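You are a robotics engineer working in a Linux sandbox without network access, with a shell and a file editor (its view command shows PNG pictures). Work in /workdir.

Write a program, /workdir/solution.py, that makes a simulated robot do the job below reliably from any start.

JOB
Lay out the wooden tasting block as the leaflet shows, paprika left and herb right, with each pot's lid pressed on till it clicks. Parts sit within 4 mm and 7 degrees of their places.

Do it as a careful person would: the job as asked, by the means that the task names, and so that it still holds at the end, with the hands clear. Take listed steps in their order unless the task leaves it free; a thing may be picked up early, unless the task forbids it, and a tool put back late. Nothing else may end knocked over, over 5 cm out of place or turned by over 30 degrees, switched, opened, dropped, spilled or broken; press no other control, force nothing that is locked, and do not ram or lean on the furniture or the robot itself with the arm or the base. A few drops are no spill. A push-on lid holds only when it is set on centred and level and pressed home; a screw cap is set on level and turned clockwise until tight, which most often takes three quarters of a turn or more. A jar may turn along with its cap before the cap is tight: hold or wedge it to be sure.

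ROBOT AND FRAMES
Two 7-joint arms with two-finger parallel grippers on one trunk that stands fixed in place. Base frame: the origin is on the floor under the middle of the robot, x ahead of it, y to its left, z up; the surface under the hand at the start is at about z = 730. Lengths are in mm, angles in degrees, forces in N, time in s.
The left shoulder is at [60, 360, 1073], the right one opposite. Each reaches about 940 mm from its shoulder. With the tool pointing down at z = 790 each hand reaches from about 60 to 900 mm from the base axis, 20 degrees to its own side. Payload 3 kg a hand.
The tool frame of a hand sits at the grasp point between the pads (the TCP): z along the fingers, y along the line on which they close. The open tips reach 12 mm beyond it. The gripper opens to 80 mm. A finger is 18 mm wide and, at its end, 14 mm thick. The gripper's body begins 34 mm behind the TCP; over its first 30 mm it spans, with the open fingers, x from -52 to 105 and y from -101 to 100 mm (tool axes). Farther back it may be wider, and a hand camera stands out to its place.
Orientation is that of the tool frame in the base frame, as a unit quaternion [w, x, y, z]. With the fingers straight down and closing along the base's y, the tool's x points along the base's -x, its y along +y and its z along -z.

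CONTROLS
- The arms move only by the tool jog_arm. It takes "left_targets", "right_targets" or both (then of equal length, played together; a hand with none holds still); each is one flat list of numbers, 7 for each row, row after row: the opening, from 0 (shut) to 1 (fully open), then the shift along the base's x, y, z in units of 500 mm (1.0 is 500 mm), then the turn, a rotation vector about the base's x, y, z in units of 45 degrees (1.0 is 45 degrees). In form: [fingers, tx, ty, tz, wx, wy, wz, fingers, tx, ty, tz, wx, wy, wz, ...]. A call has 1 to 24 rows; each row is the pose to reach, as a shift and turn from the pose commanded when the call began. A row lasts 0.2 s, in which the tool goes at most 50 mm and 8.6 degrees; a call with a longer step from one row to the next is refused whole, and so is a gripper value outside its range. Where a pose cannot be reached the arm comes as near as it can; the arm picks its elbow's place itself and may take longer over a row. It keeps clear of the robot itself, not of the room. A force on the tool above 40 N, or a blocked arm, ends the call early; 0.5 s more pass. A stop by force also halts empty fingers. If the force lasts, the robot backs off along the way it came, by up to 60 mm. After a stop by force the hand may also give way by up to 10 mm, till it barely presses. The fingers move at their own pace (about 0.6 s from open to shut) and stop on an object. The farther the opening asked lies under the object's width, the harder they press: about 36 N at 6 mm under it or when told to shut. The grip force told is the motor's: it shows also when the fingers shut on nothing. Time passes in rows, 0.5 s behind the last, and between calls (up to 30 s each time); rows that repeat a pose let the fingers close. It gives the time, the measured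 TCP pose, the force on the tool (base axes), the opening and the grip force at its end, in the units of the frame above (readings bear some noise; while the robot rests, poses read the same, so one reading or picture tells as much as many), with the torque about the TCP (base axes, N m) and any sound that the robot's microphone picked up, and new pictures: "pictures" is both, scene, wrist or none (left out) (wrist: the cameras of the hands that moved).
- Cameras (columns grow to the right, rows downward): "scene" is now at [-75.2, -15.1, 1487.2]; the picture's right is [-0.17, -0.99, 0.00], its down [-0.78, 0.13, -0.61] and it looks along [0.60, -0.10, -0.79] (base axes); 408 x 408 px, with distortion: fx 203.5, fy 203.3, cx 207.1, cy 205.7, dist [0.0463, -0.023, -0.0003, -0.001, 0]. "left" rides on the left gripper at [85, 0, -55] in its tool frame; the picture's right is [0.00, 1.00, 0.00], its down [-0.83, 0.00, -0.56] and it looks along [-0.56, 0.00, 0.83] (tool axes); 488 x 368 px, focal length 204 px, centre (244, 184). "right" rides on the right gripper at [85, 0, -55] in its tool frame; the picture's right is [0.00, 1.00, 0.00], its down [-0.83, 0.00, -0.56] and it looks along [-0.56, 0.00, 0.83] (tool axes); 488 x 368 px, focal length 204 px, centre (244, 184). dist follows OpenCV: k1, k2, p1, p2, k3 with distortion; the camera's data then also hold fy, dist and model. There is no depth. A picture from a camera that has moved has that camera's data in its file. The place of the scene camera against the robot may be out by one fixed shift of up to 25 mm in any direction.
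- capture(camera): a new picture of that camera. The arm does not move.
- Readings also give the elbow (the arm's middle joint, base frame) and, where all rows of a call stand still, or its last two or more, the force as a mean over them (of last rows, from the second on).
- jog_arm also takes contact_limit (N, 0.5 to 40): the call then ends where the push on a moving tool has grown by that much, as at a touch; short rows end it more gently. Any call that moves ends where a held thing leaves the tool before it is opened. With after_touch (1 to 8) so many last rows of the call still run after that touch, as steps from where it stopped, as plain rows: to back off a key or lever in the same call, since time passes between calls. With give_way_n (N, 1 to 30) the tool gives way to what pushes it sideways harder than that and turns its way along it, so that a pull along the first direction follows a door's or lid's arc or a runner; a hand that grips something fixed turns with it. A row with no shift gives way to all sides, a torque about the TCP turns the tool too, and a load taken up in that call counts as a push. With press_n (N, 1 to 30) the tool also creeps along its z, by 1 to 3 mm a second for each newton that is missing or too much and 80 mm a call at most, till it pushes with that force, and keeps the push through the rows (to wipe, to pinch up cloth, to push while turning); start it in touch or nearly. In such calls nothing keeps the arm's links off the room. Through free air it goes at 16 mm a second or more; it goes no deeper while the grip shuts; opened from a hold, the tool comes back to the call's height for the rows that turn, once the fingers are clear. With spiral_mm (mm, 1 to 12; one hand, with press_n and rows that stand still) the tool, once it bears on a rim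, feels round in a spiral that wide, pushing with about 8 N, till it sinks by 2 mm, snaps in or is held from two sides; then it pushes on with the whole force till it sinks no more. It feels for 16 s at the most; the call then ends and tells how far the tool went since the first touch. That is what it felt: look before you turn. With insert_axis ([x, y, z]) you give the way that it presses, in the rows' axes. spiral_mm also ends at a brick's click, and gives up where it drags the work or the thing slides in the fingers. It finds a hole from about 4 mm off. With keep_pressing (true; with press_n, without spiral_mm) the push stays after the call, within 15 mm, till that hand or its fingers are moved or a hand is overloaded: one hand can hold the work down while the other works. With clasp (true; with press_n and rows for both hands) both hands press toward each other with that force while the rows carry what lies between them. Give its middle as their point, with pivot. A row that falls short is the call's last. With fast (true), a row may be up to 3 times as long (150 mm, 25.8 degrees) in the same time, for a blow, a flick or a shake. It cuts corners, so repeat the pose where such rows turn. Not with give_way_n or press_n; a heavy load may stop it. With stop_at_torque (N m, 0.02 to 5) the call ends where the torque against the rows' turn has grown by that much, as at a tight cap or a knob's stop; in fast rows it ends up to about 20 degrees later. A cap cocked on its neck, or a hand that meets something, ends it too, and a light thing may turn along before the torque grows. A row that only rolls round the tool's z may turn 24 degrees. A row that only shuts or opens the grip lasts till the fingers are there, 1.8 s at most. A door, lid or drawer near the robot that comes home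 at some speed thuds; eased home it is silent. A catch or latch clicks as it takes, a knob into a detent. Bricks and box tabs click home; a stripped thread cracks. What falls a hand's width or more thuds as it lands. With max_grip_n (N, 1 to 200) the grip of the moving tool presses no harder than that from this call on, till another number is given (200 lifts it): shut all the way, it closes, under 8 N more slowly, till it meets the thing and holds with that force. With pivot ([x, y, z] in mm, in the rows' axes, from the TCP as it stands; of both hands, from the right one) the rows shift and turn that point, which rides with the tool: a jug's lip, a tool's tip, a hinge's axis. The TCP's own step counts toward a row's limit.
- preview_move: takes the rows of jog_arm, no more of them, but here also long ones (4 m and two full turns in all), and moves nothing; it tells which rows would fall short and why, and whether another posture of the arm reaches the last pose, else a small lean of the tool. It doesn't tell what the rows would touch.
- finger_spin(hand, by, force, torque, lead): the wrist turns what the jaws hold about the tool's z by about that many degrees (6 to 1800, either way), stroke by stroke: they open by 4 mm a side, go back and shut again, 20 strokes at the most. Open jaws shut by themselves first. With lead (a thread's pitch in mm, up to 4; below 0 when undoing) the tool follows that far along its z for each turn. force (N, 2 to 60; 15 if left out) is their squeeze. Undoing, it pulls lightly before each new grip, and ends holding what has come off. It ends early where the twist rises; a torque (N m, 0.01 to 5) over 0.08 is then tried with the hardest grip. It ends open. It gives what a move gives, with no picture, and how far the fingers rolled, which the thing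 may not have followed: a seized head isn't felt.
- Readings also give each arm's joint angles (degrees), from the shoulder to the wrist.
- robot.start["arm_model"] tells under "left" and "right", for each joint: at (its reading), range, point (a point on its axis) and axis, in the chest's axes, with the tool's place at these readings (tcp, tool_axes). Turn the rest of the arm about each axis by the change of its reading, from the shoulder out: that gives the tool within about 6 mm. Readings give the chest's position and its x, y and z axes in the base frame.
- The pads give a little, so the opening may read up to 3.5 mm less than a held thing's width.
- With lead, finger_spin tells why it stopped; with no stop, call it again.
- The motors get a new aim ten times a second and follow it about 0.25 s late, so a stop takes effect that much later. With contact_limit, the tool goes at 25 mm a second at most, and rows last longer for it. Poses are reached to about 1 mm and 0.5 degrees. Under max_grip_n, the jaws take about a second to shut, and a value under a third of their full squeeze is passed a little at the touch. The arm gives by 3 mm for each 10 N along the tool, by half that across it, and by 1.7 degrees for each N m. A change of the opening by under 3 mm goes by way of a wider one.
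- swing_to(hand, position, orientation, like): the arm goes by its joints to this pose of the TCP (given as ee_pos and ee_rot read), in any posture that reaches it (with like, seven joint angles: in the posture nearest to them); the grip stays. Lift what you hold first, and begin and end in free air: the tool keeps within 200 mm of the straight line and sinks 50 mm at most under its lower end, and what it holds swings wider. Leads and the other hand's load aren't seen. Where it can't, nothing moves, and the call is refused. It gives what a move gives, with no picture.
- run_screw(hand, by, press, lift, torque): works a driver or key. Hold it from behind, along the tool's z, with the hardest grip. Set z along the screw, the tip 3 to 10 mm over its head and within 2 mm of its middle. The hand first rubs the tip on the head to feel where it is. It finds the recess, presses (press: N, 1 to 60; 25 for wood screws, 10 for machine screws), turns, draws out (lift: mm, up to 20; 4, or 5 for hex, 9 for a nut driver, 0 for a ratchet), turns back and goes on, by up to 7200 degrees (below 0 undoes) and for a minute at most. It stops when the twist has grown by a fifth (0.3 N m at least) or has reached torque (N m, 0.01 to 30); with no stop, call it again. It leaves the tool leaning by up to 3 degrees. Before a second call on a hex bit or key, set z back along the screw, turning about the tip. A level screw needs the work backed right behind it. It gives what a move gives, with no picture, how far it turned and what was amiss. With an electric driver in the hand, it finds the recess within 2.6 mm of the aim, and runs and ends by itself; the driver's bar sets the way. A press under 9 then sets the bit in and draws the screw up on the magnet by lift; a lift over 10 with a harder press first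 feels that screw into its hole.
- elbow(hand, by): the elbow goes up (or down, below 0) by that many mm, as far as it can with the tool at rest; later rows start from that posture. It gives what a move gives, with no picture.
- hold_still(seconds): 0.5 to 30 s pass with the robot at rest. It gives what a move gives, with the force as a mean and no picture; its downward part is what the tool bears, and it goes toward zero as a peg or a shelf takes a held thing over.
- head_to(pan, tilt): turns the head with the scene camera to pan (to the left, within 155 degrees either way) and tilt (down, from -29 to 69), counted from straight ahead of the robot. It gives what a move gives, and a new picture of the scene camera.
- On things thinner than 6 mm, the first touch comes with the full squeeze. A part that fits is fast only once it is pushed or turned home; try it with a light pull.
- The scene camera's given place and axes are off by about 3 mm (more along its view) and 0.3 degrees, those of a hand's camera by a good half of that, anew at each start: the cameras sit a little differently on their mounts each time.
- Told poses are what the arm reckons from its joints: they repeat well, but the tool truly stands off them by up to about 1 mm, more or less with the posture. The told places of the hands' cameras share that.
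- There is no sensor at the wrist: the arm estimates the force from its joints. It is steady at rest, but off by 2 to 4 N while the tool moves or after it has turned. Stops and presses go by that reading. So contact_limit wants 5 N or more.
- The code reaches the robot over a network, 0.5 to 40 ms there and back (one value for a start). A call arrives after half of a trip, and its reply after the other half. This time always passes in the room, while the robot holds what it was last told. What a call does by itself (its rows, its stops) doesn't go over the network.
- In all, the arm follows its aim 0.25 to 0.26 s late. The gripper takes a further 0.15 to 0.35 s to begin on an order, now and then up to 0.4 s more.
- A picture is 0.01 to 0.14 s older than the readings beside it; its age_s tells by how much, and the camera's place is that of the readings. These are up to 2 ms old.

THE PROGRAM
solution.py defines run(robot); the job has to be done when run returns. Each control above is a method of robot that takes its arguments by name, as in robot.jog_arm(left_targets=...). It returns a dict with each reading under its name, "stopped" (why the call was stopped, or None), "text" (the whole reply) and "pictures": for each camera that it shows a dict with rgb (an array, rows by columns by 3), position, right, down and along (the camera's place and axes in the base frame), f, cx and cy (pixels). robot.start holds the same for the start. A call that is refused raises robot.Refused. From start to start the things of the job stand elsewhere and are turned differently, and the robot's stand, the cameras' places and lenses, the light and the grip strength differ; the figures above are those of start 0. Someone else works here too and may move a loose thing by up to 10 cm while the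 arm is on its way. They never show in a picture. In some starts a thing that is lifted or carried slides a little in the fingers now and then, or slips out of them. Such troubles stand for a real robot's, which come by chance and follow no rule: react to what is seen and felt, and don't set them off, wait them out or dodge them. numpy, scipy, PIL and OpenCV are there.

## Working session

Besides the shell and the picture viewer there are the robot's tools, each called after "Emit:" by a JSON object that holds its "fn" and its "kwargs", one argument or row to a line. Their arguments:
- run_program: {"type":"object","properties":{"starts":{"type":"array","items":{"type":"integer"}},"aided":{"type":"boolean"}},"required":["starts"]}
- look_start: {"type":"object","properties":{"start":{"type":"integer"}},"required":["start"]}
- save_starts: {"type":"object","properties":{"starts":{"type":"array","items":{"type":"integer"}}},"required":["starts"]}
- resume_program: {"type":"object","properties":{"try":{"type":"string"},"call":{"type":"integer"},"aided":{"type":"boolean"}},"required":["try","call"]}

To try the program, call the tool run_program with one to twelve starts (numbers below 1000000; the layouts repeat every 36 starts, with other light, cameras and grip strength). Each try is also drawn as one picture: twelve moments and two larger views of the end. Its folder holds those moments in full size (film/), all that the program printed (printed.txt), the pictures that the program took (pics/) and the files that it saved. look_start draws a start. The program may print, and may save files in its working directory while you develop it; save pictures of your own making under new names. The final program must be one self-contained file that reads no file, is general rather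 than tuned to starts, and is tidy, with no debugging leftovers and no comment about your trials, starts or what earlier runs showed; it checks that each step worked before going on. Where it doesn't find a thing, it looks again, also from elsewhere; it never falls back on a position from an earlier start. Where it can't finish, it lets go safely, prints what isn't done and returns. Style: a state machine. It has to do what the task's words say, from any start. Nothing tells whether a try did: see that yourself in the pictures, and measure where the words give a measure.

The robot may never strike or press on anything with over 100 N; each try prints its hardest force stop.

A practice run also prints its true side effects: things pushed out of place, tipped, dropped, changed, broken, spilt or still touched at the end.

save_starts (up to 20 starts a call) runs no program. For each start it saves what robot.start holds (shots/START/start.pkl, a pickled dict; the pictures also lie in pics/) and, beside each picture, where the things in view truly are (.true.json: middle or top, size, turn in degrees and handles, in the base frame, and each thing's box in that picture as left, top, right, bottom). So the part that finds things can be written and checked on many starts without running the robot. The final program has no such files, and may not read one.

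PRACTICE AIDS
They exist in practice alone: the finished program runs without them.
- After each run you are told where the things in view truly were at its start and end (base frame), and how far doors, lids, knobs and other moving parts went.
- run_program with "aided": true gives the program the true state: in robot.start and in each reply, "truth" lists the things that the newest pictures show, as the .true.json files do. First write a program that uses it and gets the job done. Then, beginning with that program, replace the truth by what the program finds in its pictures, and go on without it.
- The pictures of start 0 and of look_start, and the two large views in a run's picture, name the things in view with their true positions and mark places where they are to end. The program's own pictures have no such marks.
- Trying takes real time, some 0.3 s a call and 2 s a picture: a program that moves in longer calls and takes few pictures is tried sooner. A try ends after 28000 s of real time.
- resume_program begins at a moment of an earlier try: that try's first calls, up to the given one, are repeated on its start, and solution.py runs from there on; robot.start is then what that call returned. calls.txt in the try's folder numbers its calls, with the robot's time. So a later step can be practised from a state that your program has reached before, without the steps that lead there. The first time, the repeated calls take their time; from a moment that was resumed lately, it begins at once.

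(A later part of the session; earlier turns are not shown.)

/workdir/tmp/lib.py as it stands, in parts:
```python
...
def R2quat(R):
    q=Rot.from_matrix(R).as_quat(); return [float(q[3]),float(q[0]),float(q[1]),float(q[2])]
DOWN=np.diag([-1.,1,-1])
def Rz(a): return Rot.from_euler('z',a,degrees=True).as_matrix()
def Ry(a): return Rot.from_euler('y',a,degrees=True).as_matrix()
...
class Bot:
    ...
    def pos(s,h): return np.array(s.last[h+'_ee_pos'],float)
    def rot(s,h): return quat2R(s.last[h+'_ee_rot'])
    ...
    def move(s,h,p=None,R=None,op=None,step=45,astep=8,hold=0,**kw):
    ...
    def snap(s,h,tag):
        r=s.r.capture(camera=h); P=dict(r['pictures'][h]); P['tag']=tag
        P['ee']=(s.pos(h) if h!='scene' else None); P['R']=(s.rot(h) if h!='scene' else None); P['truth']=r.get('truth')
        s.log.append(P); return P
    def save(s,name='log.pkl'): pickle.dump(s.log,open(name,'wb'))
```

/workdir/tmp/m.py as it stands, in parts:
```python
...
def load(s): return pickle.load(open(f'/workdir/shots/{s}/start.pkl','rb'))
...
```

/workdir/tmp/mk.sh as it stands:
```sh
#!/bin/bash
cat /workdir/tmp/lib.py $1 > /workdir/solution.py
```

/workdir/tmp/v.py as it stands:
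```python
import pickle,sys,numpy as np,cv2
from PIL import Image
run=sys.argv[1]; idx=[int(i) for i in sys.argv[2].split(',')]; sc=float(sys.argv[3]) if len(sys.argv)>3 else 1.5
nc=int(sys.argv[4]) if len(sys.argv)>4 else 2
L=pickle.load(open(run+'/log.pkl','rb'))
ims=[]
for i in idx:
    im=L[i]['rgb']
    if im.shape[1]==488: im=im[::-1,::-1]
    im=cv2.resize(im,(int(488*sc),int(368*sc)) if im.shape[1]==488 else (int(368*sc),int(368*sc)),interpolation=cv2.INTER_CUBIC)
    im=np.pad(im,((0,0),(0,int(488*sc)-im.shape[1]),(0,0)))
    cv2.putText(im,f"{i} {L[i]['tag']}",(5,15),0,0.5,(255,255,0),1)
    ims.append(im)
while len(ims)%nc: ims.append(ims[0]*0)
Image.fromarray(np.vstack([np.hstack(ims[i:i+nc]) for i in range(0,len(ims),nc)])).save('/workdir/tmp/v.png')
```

View /workdir/tmp/w.png

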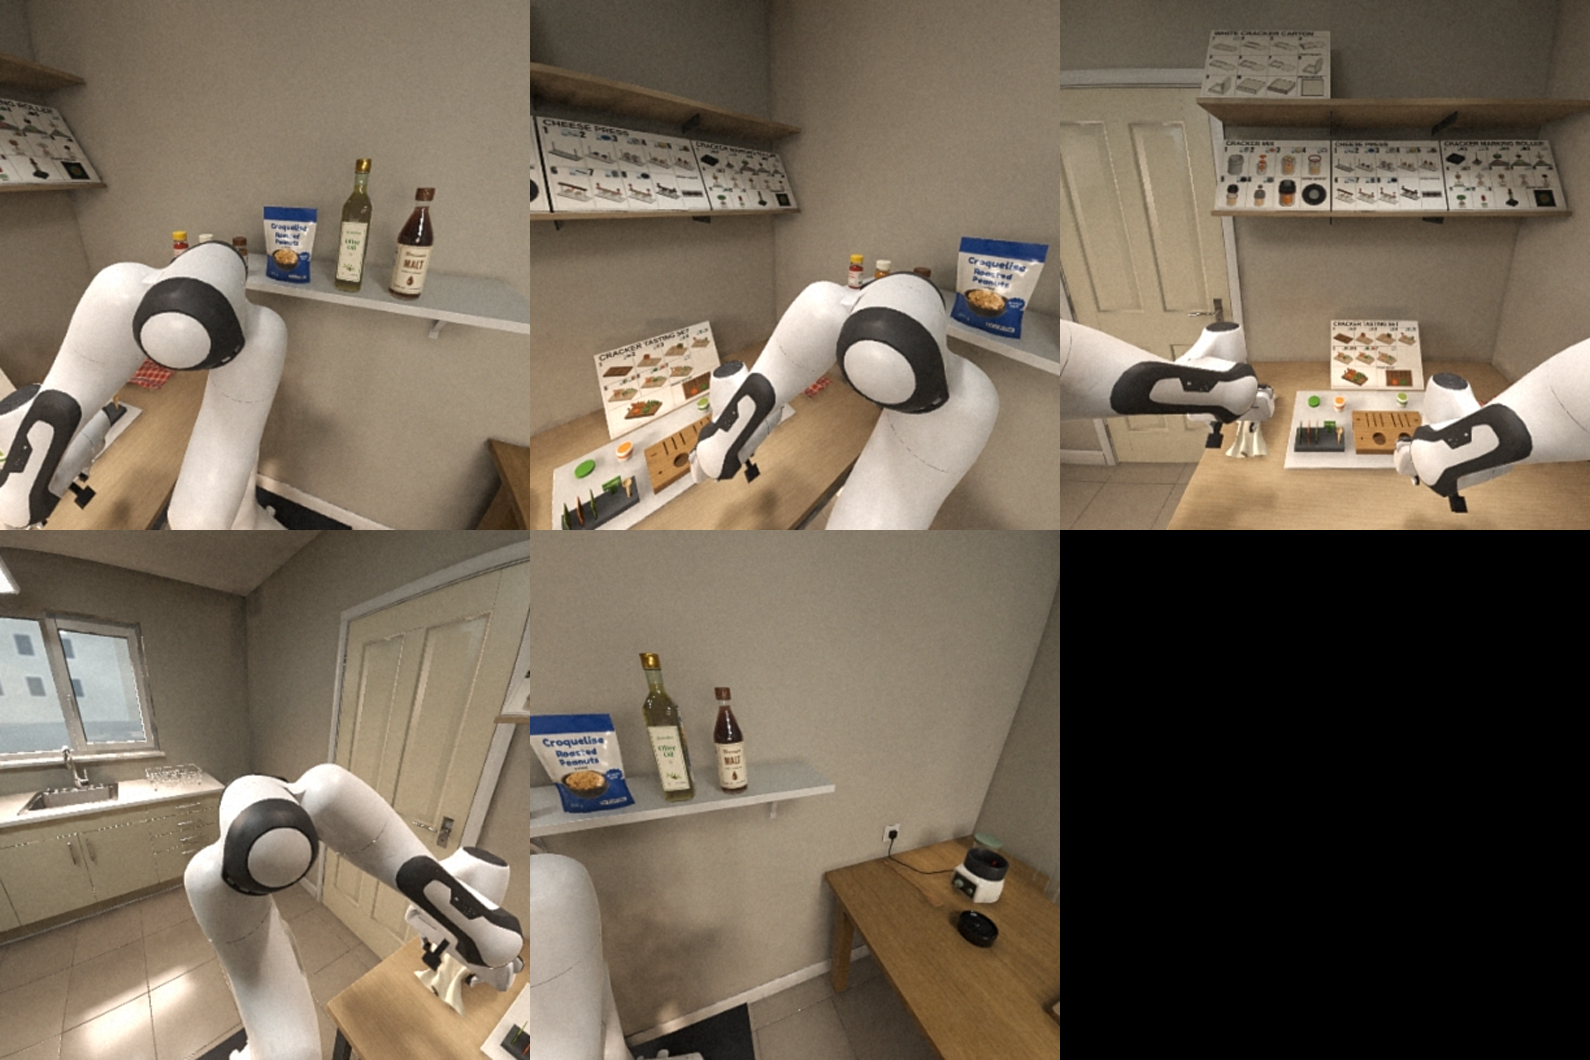

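View /workdir/tmp/v.png

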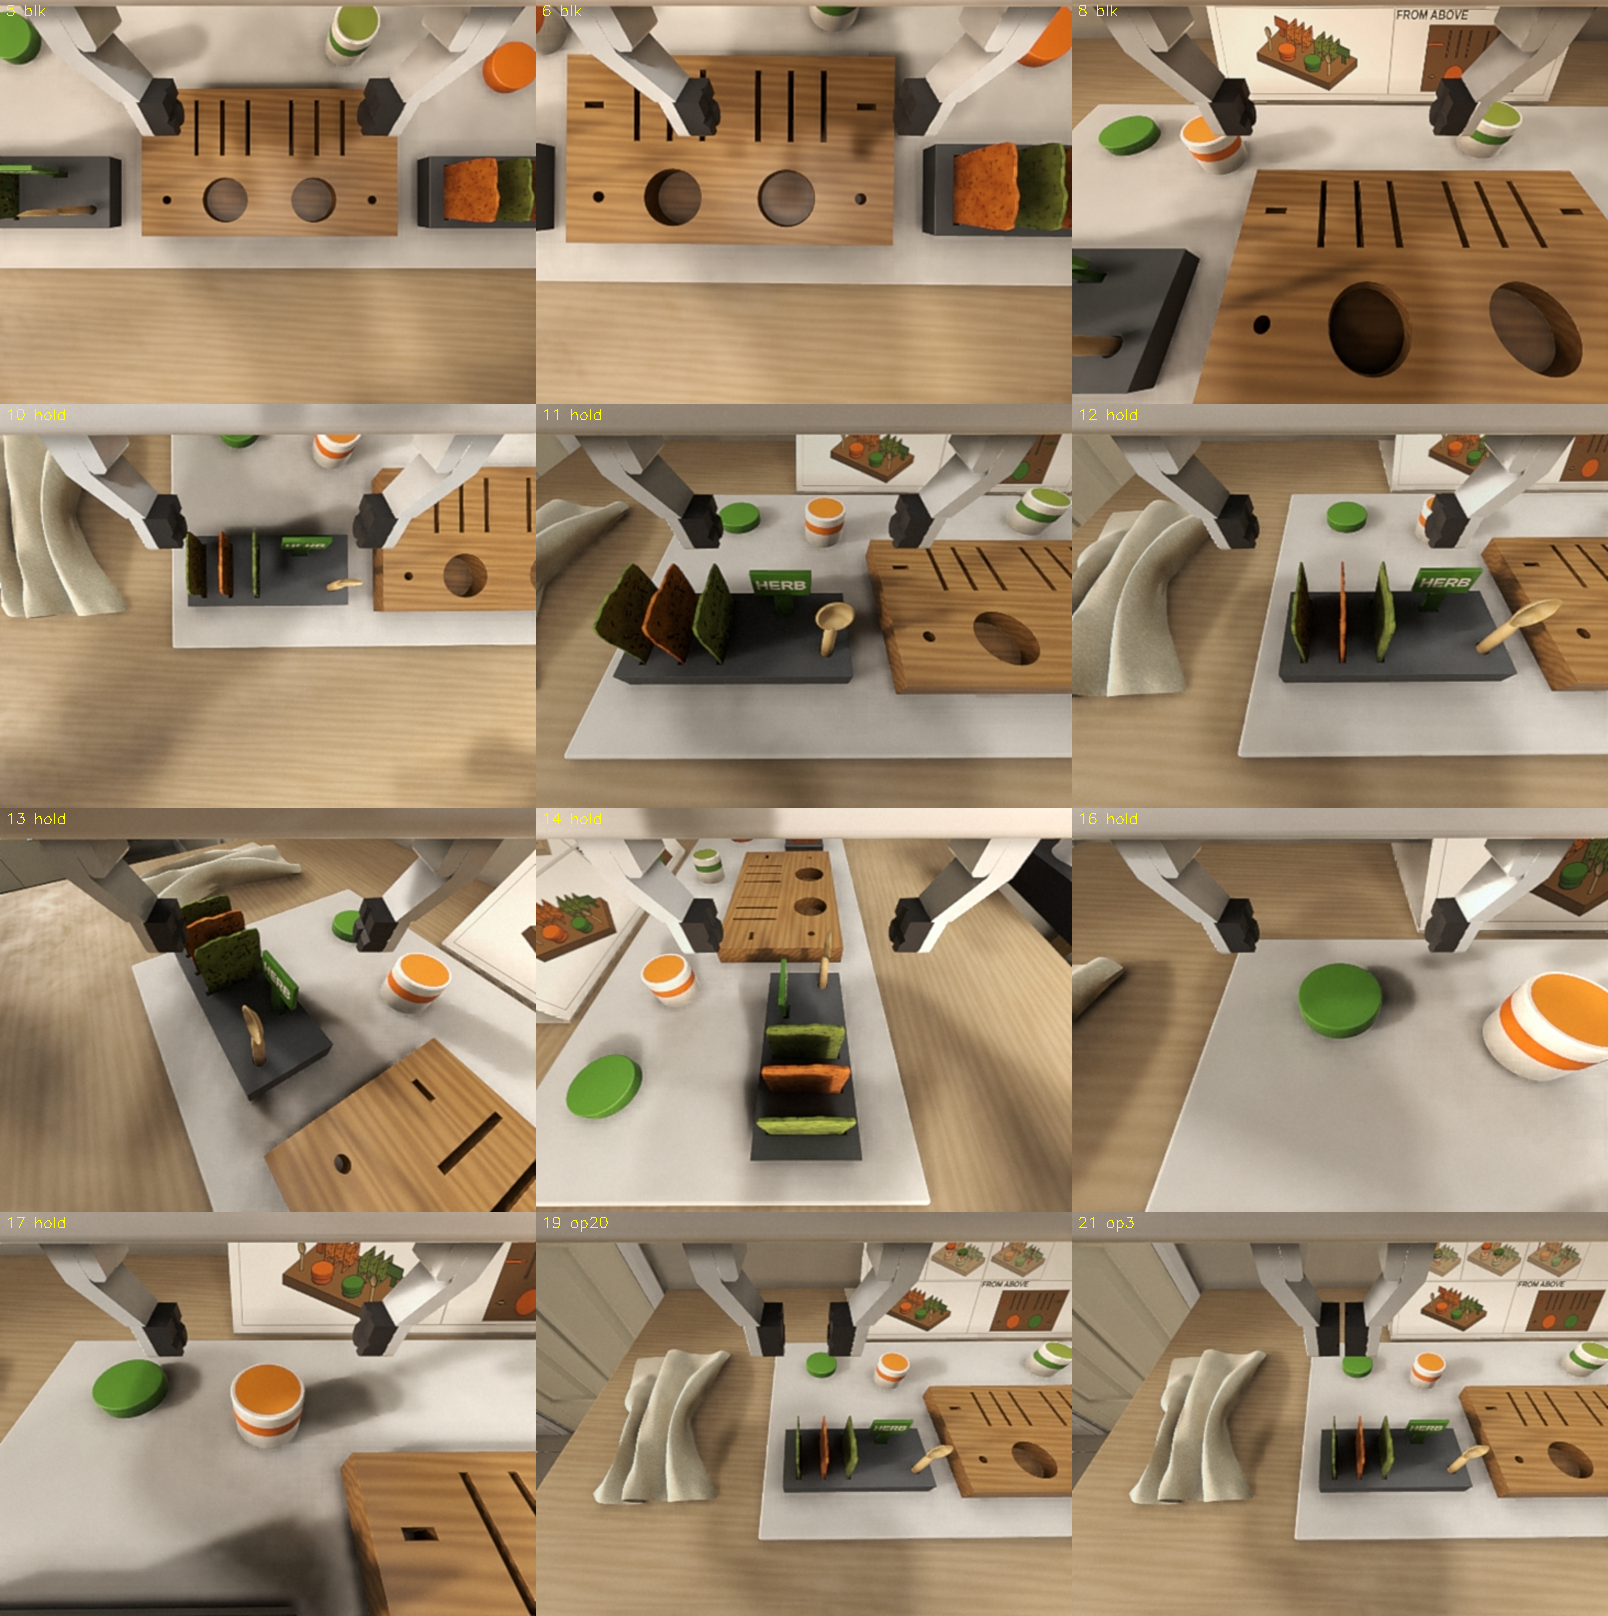

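```bash
cd /workdir; cat > tmp/geo.py <<'E'
import pickle,numpy as np,cv2
from PIL import Image
def proj(P,X):
    d=np.asarray(X,float)-P['position']
    z=d@P['along']; x=d@P['right']/z; y=d@P['down']/z
    if 'dist' in P:
        k1,k2,p1,p2,k3=P['dist']; r2=x*x+y*y; k=1+k1*r2+k2*r2*r2+k3*r2**3
        x,y=x*k+2*p1*x*y+p2*(r2+2*x*x), y*k+p1*(r2+2*y*y)+2*p2*x*y
    return np.stack([P['f']*x+P['cx'],P.get('fy',P['f'])*y+P['cy']],-1)
def rect(P,o,ax,ay,xr,yr,s=4,off=-0.5):
    xs=np.arange(xr[0],xr[1],1/s); ys=np.arange(yr[1],yr[0],-1/s)
    X=np.array(o,float)+xs[None,:,None]*np.array(ax,float)+ys[:,None,None]*np.array(ay,float)
    uv=(proj(P,X)+off).astype(np.float32)
    return cv2.remap(P['rgb'],uv[...,0],uv[...,1],cv2.INTER_CUBIC)
def grid(im,xr,yr,s,st=10):
    im=im.copy(); o=im.copy()
    for x in range(int(np.ceil(xr[0]/st))*st,int(xr[1]),st):
        u=int((x-xr[0])*s); cv2.line(o,(u,0),(u,im.shape[0]),(0,255,255),1); cv2.putText(im,str(x),(u+1,10),0,0.33,(255,255,0),1)
    for y in range(int(np.ceil(yr[0]/st))*st,int(yr[1]),st):
        v=int((yr[1]-y)*s); cv2.line(o,(0,v),(im.shape[1],v),(0,255,255),1); cv2.putText(im,str(y),(0,v-1),0,0.33,(255,255,0),1)
    return cv2.addWeighted(im,0.75,o,0.25,0)
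E
python3 - <<'E'
import sys; sys.path.insert(0,'tmp')
from geo import *
L=pickle.load(open('runs/005_start4/log.pkl','rb'))
xr=(-140,140); yr=(-85,85)
ims=[grid(rect(L[i],(655,-210,764),(0,-1,0),(1,0,0),xr,yr,5),xr,yr,5) for i in (6,8)]
Image.fromarray(np.vstack(ims)).save('tmp/w.png')
import json
rows=[]
for s in range(36):
    T={}; seen=set()
    for c in ['scene','left','right']:
        for t in json.load(open(f'shots/{s}/pics/000_{c}.true.json'))['things']:
            k=(t['name'],tuple(t['centre']))
            if k in seen: continue
            seen.add(k); T.setdefault(t['name'],[]).append(t)
    f=lambda n:' '.join('%d,%d'%tuple(t['centre'][:2]) for t in T.get(n,[]))
    d=pickle.load(open(f'shots/{s}/start.pkl','rb'))
    b=T['tasting block'][0]
    print(s,'B',b['centre'],b['yaw'],'hs',f('herb sign'),T['herb sign'][0]['yaw'],'ps',f('paprika sign'),T['paprika sign'][0]['yaw'],'pp',f('paprika dip pot'),'hp',f('herb dip pot'),'ol',f('orange pot lid'),'gl',f('green pot lid'),'|',[int(v) for v in d['left_ee_pos']+d['right_ee_pos']],[int(v) for v in d['right_elbow']],[n for n in T if not any(k in n for k in('cracker','pot','sign','spoon','block','holder'))])
E
```

```text
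0 B [630.0, -197.0, 752.0] -143.0 hs 643,6 -90.0 ps 643,-494 -90.0 pp 833,-109 hp 759,-515 ol 837,-534 gl 778,41 | [600, 32, 986, 504, -382, 1079] [41, -356, 1398] []
1 B [628.0, -119.0, 752.0] -37.0 hs 693,106 -90.0 ps 693,-394 -90.0 pp 878,118 hp 877,-288 ol 796,-426 gl 820,243 | [412, 587, 1071, 244, -606, 963] [-103, -346, 1355] ['spice jar']
2 B [705.0, -110.0, 752.0] -90.0 hs 693,106 -90.0 ps 693,-394 -90.0 pp 861,53 hp 798,-292 ol 868,-347 gl 779,199 | [628, 140, 1008, 500, -298, 1000] [73, -352, 1399] []
3 B [562.0, -146.0, 752.0] 17.0 hs 586,70 -90.0 ps 582,-430 -90.0 pp 743,38 hp 662,-329 ol 776,-462 gl 769,158 | [593, 136, 1028, 476, -394, 995] [51, -357, 1399] []
4 B [655.0, -210.0, 752.0] -90.0 hs 643,6 -90.0 ps 643,-494 -90.0 pp 765,-34 hp 788,-294 ol 762,-474 gl 794,71 | [408, 45, 1081, 475, -346, 1070] [13, -361, 1395] []
5 B [646.0, -106.0, 752.0] -6.0 hs 683,87 -93.0 ps 658,-413 -93.0 pp 823,35 hp 821,-302 ol 830,-438 gl 854,122 | [545, 98, 1054, 456, -258, 1005] [33, -354, 1398] []
6 B [571.0, -116.0, 752.0] 170.0 hs 643,56 -90.0 ps 643,-444 -90.0 pp 772,-75 hp 774,-300 ol 819,-385 gl 772,37 | [602, 33, 1078, 402, -349, 1032] [-53, -347, 1379] []
7 B [541.0, -112.0, 752.0] 72.0 hs 587,101 -92.0 ps 573,-399 -92.0 pp 714,20 hp 689,-293 ol 700,-376 gl 736,214 | [505, 136, 1016, 416, -318, 1038] [-36, -356, 1385] []
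8 B [571.0, -159.0, 752.0] -61.0 hs 643,56 -90.0 ps 643,-444 -90.0 pp 792,19 hp 799,-289 ol 807,-405 gl 777,163 | [482, 56, 1036, 404, -371, 990] [-26, -344, 1387] []
9 B [675.0, -112.0, 752.0] -57.0 hs 638,107 -91.0 ps 631,-393 -91.0 pp 718,80 hp 825,-384 ol 781,-474 gl 842,188 | [569, 157, 1081, 561, -364, 1061] [101, -360, 1397] []
10 B [705.0, -87.0, 752.0] 16.0 hs 743,106 -90.0 ps 743,-394 -90.0 pp 895,49 hp 905,-293 ol 904,-377 gl 851,218 | [638, 134, 987, 455, -325, 989] [32, -353, 1398] []
11 B [677.0, -67.0, 752.0] -87.0 hs 743,156 -90.0 ps 743,-344 -90.0 pp 928,160 hp 912,-272 ol 900,-403 gl 838,251 | [610, 161, 1003, 537, -232, 990] [123, -342, 1393] []
12 B [755.0, -110.0, 752.0] -90.0 hs 743,106 -90.0 ps 743,-394 -90.0 pp 878,56 hp 894,-247 ol 909,-400 gl 832,160 | [549, 157, 1034, 537, -273, 1078] [80, -350, 1398] []
13 B [564.0, -125.0, 752.0] 144.0 hs 594,100 -90.0 ps 594,-400 -90.0 pp 691,153 hp 778,-274 ol 674,-435 gl 799,171 | [680, 155, 1066, 528, -302, 1088] [65, -354, 1399] []
14 B [718.0, -84.0, 752.0] -175.0 hs 693,106 -90.0 ps 693,-394 -90.0 pp 883,48 hp 800,-350 ol 821,-459 gl 808,203 | [617, 189, 984, 503, -374, 999] [73, -360, 1399] []
15 B [705.0, -96.0, 752.0] -92.0 hs 686,111 -91.0 ps 675,-389 -91.0 pp 748,95 hp 835,-219 ol 748,-399 gl 888,169 | [581, 110, 1093, 249, -603, 963] [-94, -343, 1360] []
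16 B [660.0, -223.0, 752.0] -35.0 hs 688,2 -91.0 ps 681,-498 -91.0 pp 834,-6 hp 861,-344 ol 868,-550 gl 823,115 | [548, 0, 1062, 522, -458, 1063] [74, -363, 1399] []
17 B [723.0, -134.0, 752.0] 83.0 hs 639,92 -90.0 ps 637,-408 -90.0 pp 779,76 hp 748,-393 ol 829,-440 gl 798,160 | [616, 166, 1001, 494, -402, 994] [69, -360, 1399] []
18 B [657.0, -39.0, 752.0] 178.0 hs 634,113 -90.0 ps 632,-387 -90.0 pp 835,160 hp 770,-188 ol 757,-385 gl 742,186 | [562, 139, 1010, 480, -269, 1031] [41, -354, 1398] []
19 B [645.0, -212.0, 752.0] -112.0 hs 693,6 -90.0 ps 693,-494 -90.0 pp 812,-111 hp 833,-417 ol 791,-553 gl 841,65 | [657, 5, 994, 486, -440, 998] [65, -360, 1400] []
20 B [666.0, -93.0, 752.0] 174.0 hs 743,156 -90.0 ps 743,-344 -90.0 pp 811,109 hp 838,-377 ol 940,-393 gl 822,194 | [666, 156, 1087, 587, -321, 1032] [138, -354, 1390] []
21 B [655.0, -210.0, 752.0] -90.0 hs 643,6 -90.0 ps 643,-494 -90.0 pp 719,60 hp 776,-341 ol 729,-442 gl 770,144 | [591, 21, 1011, 501, -436, 992] [81, -362, 1398] []
22 B [626.0, -242.0, 752.0] 19.0 hs 693,6 -90.0 ps 693,-494 -90.0 pp 760,21 hp 859,-416 ol 808,-556 gl 824,102 | [523, 31, 1045, 426, -320, 1083] [-42, -357, 1383] []
23 B [558.0, -124.0, 752.0] -18.0 hs 586,71 -89.0 ps 592,-429 -89.0 pp 733,87 hp 755,-355 ol 694,-497 gl 762,188 | [538, 31, 992, 501, -454, 1037] [63, -360, 1400] []
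24 B [555.0, -155.0, 752.0] 5.0 hs 643,56 -90.0 ps 643,-444 -90.0 pp 742,-60 hp 715,-339 ol 805,-389 gl 737,79 | [638, 108, 1075, 517, -427, 1076] [60, -360, 1399] []
25 B [573.0, -72.0, 752.0] -3.0 hs 587,91 -89.0 ps 592,-409 -89.0 pp 760,178 hp 758,-292 ol 781,-412 gl 669,244 | [480, 71, 1040, 554, -353, 989] [126, -358, 1393] []
26 B [720.0, -172.0, 752.0] -92.0 hs 732,33 -92.0 ps 717,-467 -92.0 pp 879,-2 hp 884,-261 ol 897,-459 gl 832,176 | [429, 559, 1077, 446, -350, 1037] [-5, -357, 1392] []
27 B [562.0, -197.0, 752.0] 35.0 hs 593,6 -90.0 ps 593,-494 -90.0 pp 792,55 hp 677,-375 ol 772,-547 gl 676,100 | [446, 522, 1048, 443, -452, 1085] [-12, -342, 1390] []
28 B [603.0, -120.0, 752.0] -170.0 hs 687,55 -90.0 ps 688,-445 -90.0 pp 783,35 hp 823,-333 ol 765,-508 gl 848,114 | [690, 46, 1055, 446, -322, 1074] [-18, -353, 1389] []
29 B [728.0, -222.0, 752.0] -172.0 hs 693,6 -90.0 ps 693,-494 -90.0 pp 774,-12 hp 856,-387 ol 768,-522 gl 758,157 | [480, 65, 1020, 532, -392, 1019] [93, -362, 1398] []
30 B [705.0, -90.0, 752.0] -172.0 hs 693,106 -90.0 ps 693,-394 -90.0 pp 880,54 hp 829,-372 ol 785,-450 gl 895,212 | [639, 111, 1010, 462, -237, 1080] [13, -357, 1396] []
31 B [645.0, -122.0, 752.0] -154.0 hs 685,99 -90.0 ps 683,-401 -90.0 pp 826,83 hp 868,-323 ol 749,-367 gl 850,184 | [657, 152, 1011, 591, -344, 1084] [125, -358, 1393] []
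32 B [658.0, -169.0, 752.0] -177.0 hs 636,46 -91.0 ps 629,-454 -91.0 pp 799,-37 hp 802,-453 ol 767,-519 gl 760,43 | [557, 41, 1069, 415, -345, 1047] [-44, -362, 1382] []
33 B [734.0, -213.0, 752.0] 44.0 hs 693,6 -90.0 ps 693,-494 -90.0 pp 836,-15 hp 779,-404 ol 885,-492 gl 833,119 | [662, 25, 1044, 477, -471, 988] [69, -361, 1399] []
34 B [656.0, -119.0, 752.0] -36.0 hs 693,106 -90.0 ps 693,-394 -90.0 pp 876,-4 hp 850,-210 ol 765,-306 gl 794,119 | [502, 155, 1026, 578, -379, 1086] [112, -362, 1395] []
35 B [486.0, -46.0, 752.0] -175.0 hs 580,121 -93.0 ps 553,-378 -93.0 pp 692,66 hp 733,-245 ol 743,-332 gl 666,161 | [520, 135, 1044, 586, -310, 1060] [127, -352, 1392] []
```

View /workdir/tmp/w.png

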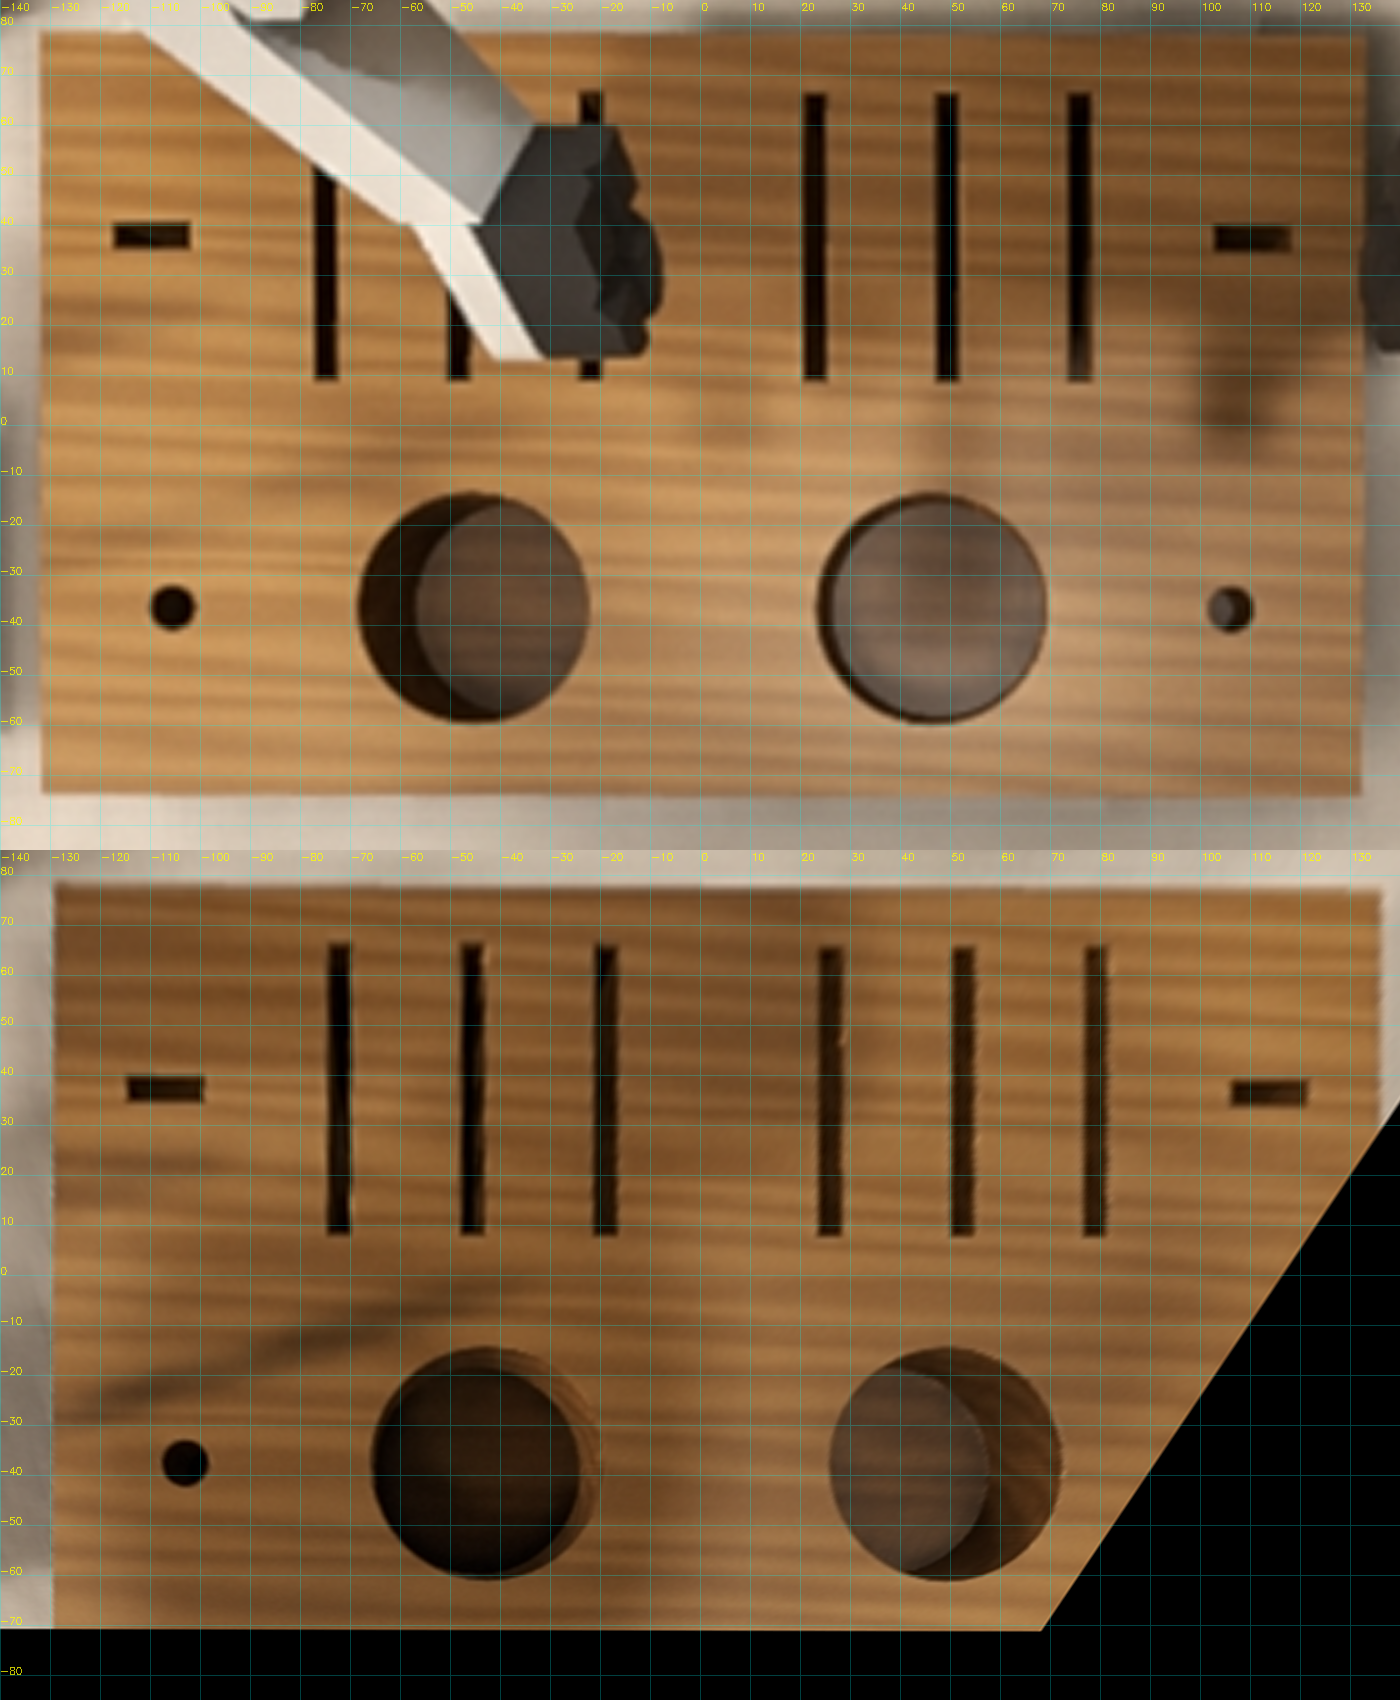

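```bash
cd /workdir; cat >> tmp/lib.py <<'E'
class Arm:
    def __init__(s,m,chest):
        s.q0=np.radians(m['at']); s.lim=np.radians(m['range']); s.pt=np.array(m['point'])+chest; s.ax=np.array(m['axis'],float)
        s.ax/=np.linalg.norm(s.ax,axis=1)[:,None]
        s.tcp=np.array(m['tcp'])+chest; s.R0=Rot.from_matrix(np.array(m['tool_axes']).T).as_matrix()
    def fk(s,q):
        Rs=Rot.from_rotvec(s.ax*(q-s.q0)[:,None]).as_matrix()
        R=np.eye(3); t=np.zeros(3); P=[];A=[]
        for i in range(7):
            P.append(R@s.pt[i]+t); A.append(R@s.ax[i])
            t=t+R@(s.pt[i]-Rs[i]@s.pt[i]); R=R@Rs[i]
        return R@s.tcp+t,R@s.R0,np.array(P),np.array(A)
    def swivel(s,P):
        u=P[4]-P[0]; u/=np.linalg.norm(u); side=np.cross([0,0,1.],u); side/=np.linalg.norm(side); up=np.cross(u,side)
        e=P[3]-P[0]; return np.arctan2(e@side,e@up)
    def ik(s,p,R,q,sw=0.):
        q=np.array(q,float)
        for it in range(60):
            t,Rt,P,A=s.fk(q)
            J=np.vstack([np.cross(A,t-P).T/300,A.T,np.zeros((1,7))])
            s0=s.swivel(P)
            for j in range(4):
                dq=q.copy(); dq[j]+=1e-4; J[6,j]=(s.swivel(s.fk(dq)[2])-s0)/1e-4
            e=np.r_[(p-t)/300,Rot.from_matrix(R@Rt.T).as_rotvec(),np.radians(sw)-s0]
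            if np.abs(e).max()<1e-4: return q
            d=np.linalg.solve(J.T@J+1e-4*np.eye(7),J.T@e); q=q+d*min(1,0.4/np.abs(d).max())
        return None
E
cat > tmp/e3.py <<'E'
def run(robot):
    b=Bot(robot)
    arms={h:Arm(robot.start['arm_model'][h],np.array(robot.start['chest position'])) for h in('left','right')}
    def rep(h,tag):
        q=np.radians(b.last[h+'_joint angles']); t,R,P,A=arms[h].fk(q)
        print(tag,'t=%.1f'%b.last['time_s'],b.pos(h),b.last[h+'_joint angles'],b.last[h+'_elbow'],'fkerr',np.round(t-b.pos(h),1),'P3',np.round(P[3]),'sw %.1f'%np.degrees(arms[h].swivel(P)))
    def swing(h,p,R,sw):
        q=arms[h].ik(np.array(p,float),R,np.radians(b.last[h+'_joint angles']),sw)
        print('like',np.round(np.degrees(q),1))
        b.last=robot.swing_to(hand=h,position=[float(x) for x in p],orientation=R2quat(R),like=[float(x) for x in np.degrees(q)])
        rep(h,'swing')
    rep('right','start')
    b.move('left',[450,400,1000])
    swing('right',[500,-300,1000],DOWN,25)
    r=b.move('right',hold=10); rep('right','hold')
    for p,R in [([700,-350,900],DOWN),([700,-350,900],Rz(90)@DOWN),([700,-100,900],Rz(90)@DOWN),([700,-100,900],Rz(170)@DOWN),([700,-100,900],Rz(20)@DOWN),([700,-100,900],Rz(-90)@DOWN),([700,-300,900],DOWN),([830,-300,900],DOWN),([880,-300,900],Ry(-20)@DOWN),([500,-300,1000],DOWN)]:
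        r=b.move('right',p,R,hold=1); rep('right','jog')
    swing('right',[500,-150,1000],DOWN,10)
    # look at the right hand with the left camera
    Rl=Rz(-90)@Ry(-56)@DOWN
    b.move('left',[500,150,1030],Rl,hold=1); rep('left','obs')
    for yaw in (0,45,90,135,180):
        b.move('right',[500,-150,1000],Rz(yaw)@DOWN,op=(80 if yaw!=90 else 12),hold=3)
        P=b.snap('left','g%d'%yaw); P['oee']=b.pos('right'); P['oR']=b.rot('right')
    b.move('right',[500,-150,1000],Rz(90)@DOWN,op=12,hold=3)
    b.move('left',[500,50,1000],Rl,hold=1)
    P=b.snap('left','near'); P['oee']=b.pos('right'); P['oR']=b.rot('right')
    b.move('left',[500,150,1030],Rl,hold=1)
    b.move('right',[500,-150,1100],Rz(0)@DOWN,op=12,hold=3)
    b.move('left',[500,50,960],Rz(-90)@Ry(-85)@DOWN,hold=1); rep('left','obs')
    P=b.snap('left','below'); P['oee']=b.pos('right'); P['oR']=b.rot('right')
    for pan,tilt in [(-70,25),(-35,25)]:
        r=robot.head_to(pan=pan,tilt=tilt); P=dict(r['pictures']['scene']); P['tag']=str((pan,tilt)); P['truth']=r.get('truth'); b.log.append(P)
        print([(t['name'],t['centre'],t['size']) for t in r['truth'] if 'pot' not in t['name'] and 'cracker' not in t['name']])
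    b.save()
E
tmp/mk.sh tmp/e3.py
```

```text
(no output)
```

Emit:
{"fn": "run_program", "kwargs": {
  "starts": [20],
  "aided": true
}}

```text
start 20: the program ran to its end; ended at 67 s after 34 calls; force stops 0; side effects: none; picture: runs/006_start20/film.png
truly, at the start (base frame, mm): tasting block middle [666.0, -93.0, 752.0], turned 174.0 degrees; paprika cracker middle [725.0, -243.0, 777.0], turned -90.0 degrees; paprika cracker middle [725.0, 229.0, 777.0], turned -90.0 degrees; paprika cracker middle [725.0, -299.0, 777.0], turned -90.0 degrees; paprika dip pot middle [811.0, 109.0, 759.0], turned -148.0 degrees; tasting spoon middle [707.0, 123.0, 785.0], turned -90.0 degrees; paprika sign middle [743.0, -344.0, 776.0], turned -90.0 degrees; herb cracker middle [725.0, 257.0, 777.0], turned -90.0 degrees; herb cracker middle [725.0, -271.0, 777.0], turned -90.0 degrees; herb cracker middle [725.0, 201.0, 777.0], turned -90.0 degrees; herb dip pot middle [838.0, -377.0, 759.0], turned 104.0 degrees; tasting spoon middle [707.0, -377.0, 785.0], turned -90.0 degrees; herb sign middle [743.0, 156.0, 776.0], turned -90.0 degrees; orange pot lid middle [940.0, -393.0, 746.0], turned 33.0 degrees; green pot lid middle [822.0, 194.0, 746.0], turned -157.0 degrees; slotted holder middle [725.0, -310.0, 750.0], turned -90.0 degrees
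truly, at the end (base frame, mm): tasting block middle [666.0, -93.0, 752.0], turned 174.0 degrees; paprika cracker middle [725.0, -243.0, 777.0], turned -90.0 degrees; paprika cracker middle [725.0, 229.0, 777.0], turned -90.0 degrees; paprika cracker middle [725.0, -299.0, 777.0], turned -90.0 degrees; paprika dip pot middle [811.0, 109.0, 759.0], turned -148.0 degrees; tasting spoon middle [707.0, 123.0, 785.0], turned -90.0 degrees; paprika sign middle [743.0, -344.0, 776.0], turned -90.0 degrees; herb cracker middle [725.0, 257.0, 777.0], turned -90.0 degrees; herb cracker middle [725.0, -271.0, 777.0], turned -90.0 degrees; herb cracker middle [725.0, 201.0, 777.0], turned -90.0 degrees; herb dip pot middle [838.0, -377.0, 759.0], turned 104.0 degrees; tasting spoon middle [707.0, -377.0, 785.0], turned -90.0 degrees; herb sign middle [743.0, 156.0, 776.0], turned -90.0 degrees; orange pot lid middle [940.0, -393.0, 746.0], turned 33.0 degrees; green pot lid middle [822.0, 194.0, 746.0], turned -157.0 degrees; slotted holder middle [725.0, 190.0, 750.0], turned -90.0 degrees
214.1] fkerr [-0.1  0.1  0. ] P3 [ 235. -123. 1214.] sw 47.2
jog t=26.5 [700.  -99.7 900.3] [-108.2, -65.4, 108.7, 88.7, 63.9, 73.7, 81.2] [227.0, -101.1, 1180.9] fkerr [-0.3 -0.6 -0.4] P3 [ 228. -101. 1180.] sw 59.6
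jog t=29.7 [ 699.5 -300.6  899.9] [-120.5, -53.1, 114.1, 102.3, 55.0, 63.6, -26.1] [263.1, -162.9, 1236.0] fkerr [ 0.2  0.1 -0.3] P3 [ 264. -163. 1236.] sw 47.0
jog t=31.4 [ 831.  -300.4  899.7] [-145.8, -68.6, 121.3, 59.3, 54.7, 76.5, -15.1] [355.9, -244.0, 1148.0] fkerr [-0.2  0.   0.1] P3 [ 356. -244. 1148.] sw 52.8
jog t=32.7 [ 879.1 -298.9  899.5] [-142.1, -69.5, 121.9, 66.2, 64.0, 53.0, -20.1] [349.0, -223.9, 1143.0] fkerr [ 0.2  0.2 -0.1] P3 [ 349. -224. 1143.] sw 52.7
jog t=35.3 [ 500.8 -300.5 1000.5] [-68.7, -42.3, 72.1, 140.4, 45.7, 63.7, -26.1] [62.0, -151.1, 1324.2] fkerr [ 0.5 -0.3  0.6] P3 [  63. -151. 1324.] sw 42.9
like [-37.5 -10.7  62.2 135.5  12.4  50.2  16.3]
swing t=37.0 [ 500.6 -149.6 1000.5] [-35.5, -9.9, 60.3, 135.3, 11.0, 50.3, 17.4] [90.0, -293.1, 1391.0] fkerr [-0.1 -0.4 -0.1] P3 [  90. -293. 1391.] sw 9.1
obs t=41.1 [ 499.2  149.9 1029.8] [61.9, -12.0, -49.7, 142.4, 63.6, 52.5, -122.8] [109.0, 401.1, 1393.0] fkerr [0.3 0.2 0.9] P3 [ 109.  402. 1393.] sw 9.5
obs t=63.6 [500.2  49.6 960.5] [60.3, 20.8, -45.8, 137.8, 109.0, 90.5, -149.6] [194.2, 244.9, 1348.0] fkerr [ 0.1 -0.3  0.5] P3 [ 194.  245. 1348.] sw -14.7
[('tasting block', [666.0, -93.0, 752.0], [260.0, 150.0, 24.0]), ('tasting spoon', [707.0, 123.0, 785.0], [21.0, 8.0, 82.0]), ('paprika sign', [743.0, -344.0, 776.0], [42.0, 4.0, 64.0]), ('tasting spoon', [707.0, -377.0, 785.0], [21.0, 8.0, 82.0]), ('herb sign', [743.0, 156.0, 776.0], [42.0, 4.0, 64.0]), ('slotted holder', [725.0, 190.0, 750.0], [170.0, 75.0, 20.0]), ('white prep board', [800.0, -60.0, 735.0], [720.0, 320.0, 10.0]), ('spice jar', [470.0, -523.0, 1340.0], [43.0, 43.0, 100.0]), ('slotted holder', [725.0, -310.0, 750.0], [170.0, 75.0, 20.0])]
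[('tasting block', [666.0, -93.0, 752.0], [260.0, 150.0, 24.0]), ('tasting spoon', [707.0, 123.0, 785.0], [21.0, 8.0, 82.0]), ('paprika sign', [743.0, -344.0, 776.0], [42.0, 4.0, 64.0]), ('tasting spoon', [707.0, -377.0, 785.0], [21.0, 8.0, 82.0]), ('herb sign', [743.0, 156.0, 776.0], [42.0, 4.0, 64.0]), ('slotted holder', [725.0, 190.0, 750.0], [170.0, 75.0, 20.0]), ('white prep board', [800.0, -60.0, 735.0], [720.0, 320.0, 10.0]), ('spice jar', [470.0, -523.0, 1340.0], [43.0, 43.0, 100.0]), ('slotted holder', [725.0, -310.0, 750.0], [170.0, 75.0, 20.0])]
```

```bash
cd /workdir; head -12 runs/006_start20/printed.txt; python3 - <<'E'
import sys; sys.path.insert(0,'tmp')
from geo import *
L=pickle.load(open('runs/006_start20/log.pkl','rb'))
ims=[]
def r(i,ax,ay,xr,yr,s,o=(0,0,0)):
    P=L[i]; R=P['oR']
    return grid(rect(P,P['oee']+R@np.array(o),R@np.array(ax,float),R@np.array(ay,float),xr,yr,s),xr,yr,s,20)
xr=(-130,130);yr=(-20,160)
a=r(0,(1,0,0),(0,0,-1),xr,yr,3); b=r(2,(0,1,0),(0,0,-1),xr,yr,3); c=r(4,(1,0,0),(0,0,-1),xr,yr,3)
d=r(5,(0,1,0),(0,0,-1),(-43.3,43.3),(-20,40),9)
d=cv2.resize(d,a.shape[1::-1])
e=r(6,(1,0,0),(0,1,0),xr,(-110,110),3,(0,0,-34))
f=cv2.resize(L[6]['rgb'][::-1,::-1],e.shape[1::-1],interpolation=cv2.INTER_CUBIC)
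Image.fromarray(np.vstack([np.hstack([a,b]),np.hstack([c,d]),np.hstack([e,f])])).save('tmp/w.png')
E
python3 tmp/v.py runs/006_start20 1,3,7,8 1.4
```

```text
start t=0.0 [ 587.7 -321.1 1032.2] [2.9, -0.7, 1.3, 125.4, 0.0, 55.4, 4.2] [138.9, -354.0, 1390.0] fkerr [-0.2 -0.1 -0.1] P3 [ 139. -354. 1390.] sw 0.0
like [-56.4 -26.5  62.9 142.3  29.2  54.3 -14.3]
swing t=5.4 [ 500.  -299.7 1000.1] [-57.3, -27.4, 63.7, 142.2, 30.4, 54.7, -15.1] [61.1, -225.1, 1369.9] fkerr [0.  0.2 0.2] P3 [  61. -225. 1370.] sw 26.1
hold t=8.2 [ 500.  -299.6 1000.2] [-57.2, -27.4, 63.7, 142.3, 30.4, 54.6, -15.1] [61.1, -225.1, 1369.9] fkerr [-0.4  0.4 -0.4] P3 [  61. -225. 1370.] sw 26.1
jog t=10.2 [ 699.9 -350.1  899.8] [-133.3, -41.4, 127.6, 104.3, 39.7, 54.8, -23.2] [277.1, -225.0, 1276.8] fkerr [0.4 0.1 0.4] P3 [ 277. -225. 1277.] sw 31.7
jog t=13.4 [ 700.2 -350.2  900.2] [-137.9, -37.8, 133.6, 104.9, 34.1, 52.4, -109.9] [277.0, -244.0, 1288.1] fkerr [-0.3  0.5 -0.4] P3 [ 277. -244. 1288.] sw 26.4
jog t=15.5 [ 699.6 -100.   899.7] [-123.9, -44.7, 137.5, 91.3, 34.1, 57.7, -86.8] [254.1, -170.0, 1255.0] fkerr [ 0.7 -0.7  0.4] P3 [ 254. -171. 1255.] sw 28.4
jog t=18.4 [ 700.  -100.6  899.8] [-126.4, -43.1, 141.0, 91.6, 30.9, 56.5, -165.5] [257.9, -179.1, 1260.1] fkerr [ 0.5 -0.1  0.5] P3 [ 258. -179. 1260.] sw 25.5
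jog t=23.0 [700.2 -99.2 900.3] [-112.1, -56.6, 118.6, 89.8, 53.0, 66.2, -25.2] [234.9, -122.9, 1214.1] fkerr [-0.1  0.1  0. ] P3 [ 235. -123. 1214.] sw 47.2
jog t=26.5 [700.  -99.7 900.3] [-108.2, -65.4, 108.7, 88.7, 63.9, 73.7, 81.2] [227.0, -101.1, 1180.9] fkerr [-0.3 -0.6 -0.4] P3 [ 228. -101. 1180.] sw 59.6
jog t=29.7 [ 699.5 -300.6  899.9] [-120.5, -53.1, 114.1, 102.3, 55.0, 63.6, -26.1] [263.1, -162.9, 1236.0] fkerr [ 0.2  0.1 -0.3] P3 [ 264. -163. 1236.] sw 47.0
jog t=31.4 [ 831.  -300.4  899.7] [-145.8, -68.6, 121.3, 59.3, 54.7, 76.5, -15.1] [355.9, -244.0, 1148.0] fkerr [-0.2  0.   0.1] P3 [ 356. -244. 1148.] sw 52.8
```

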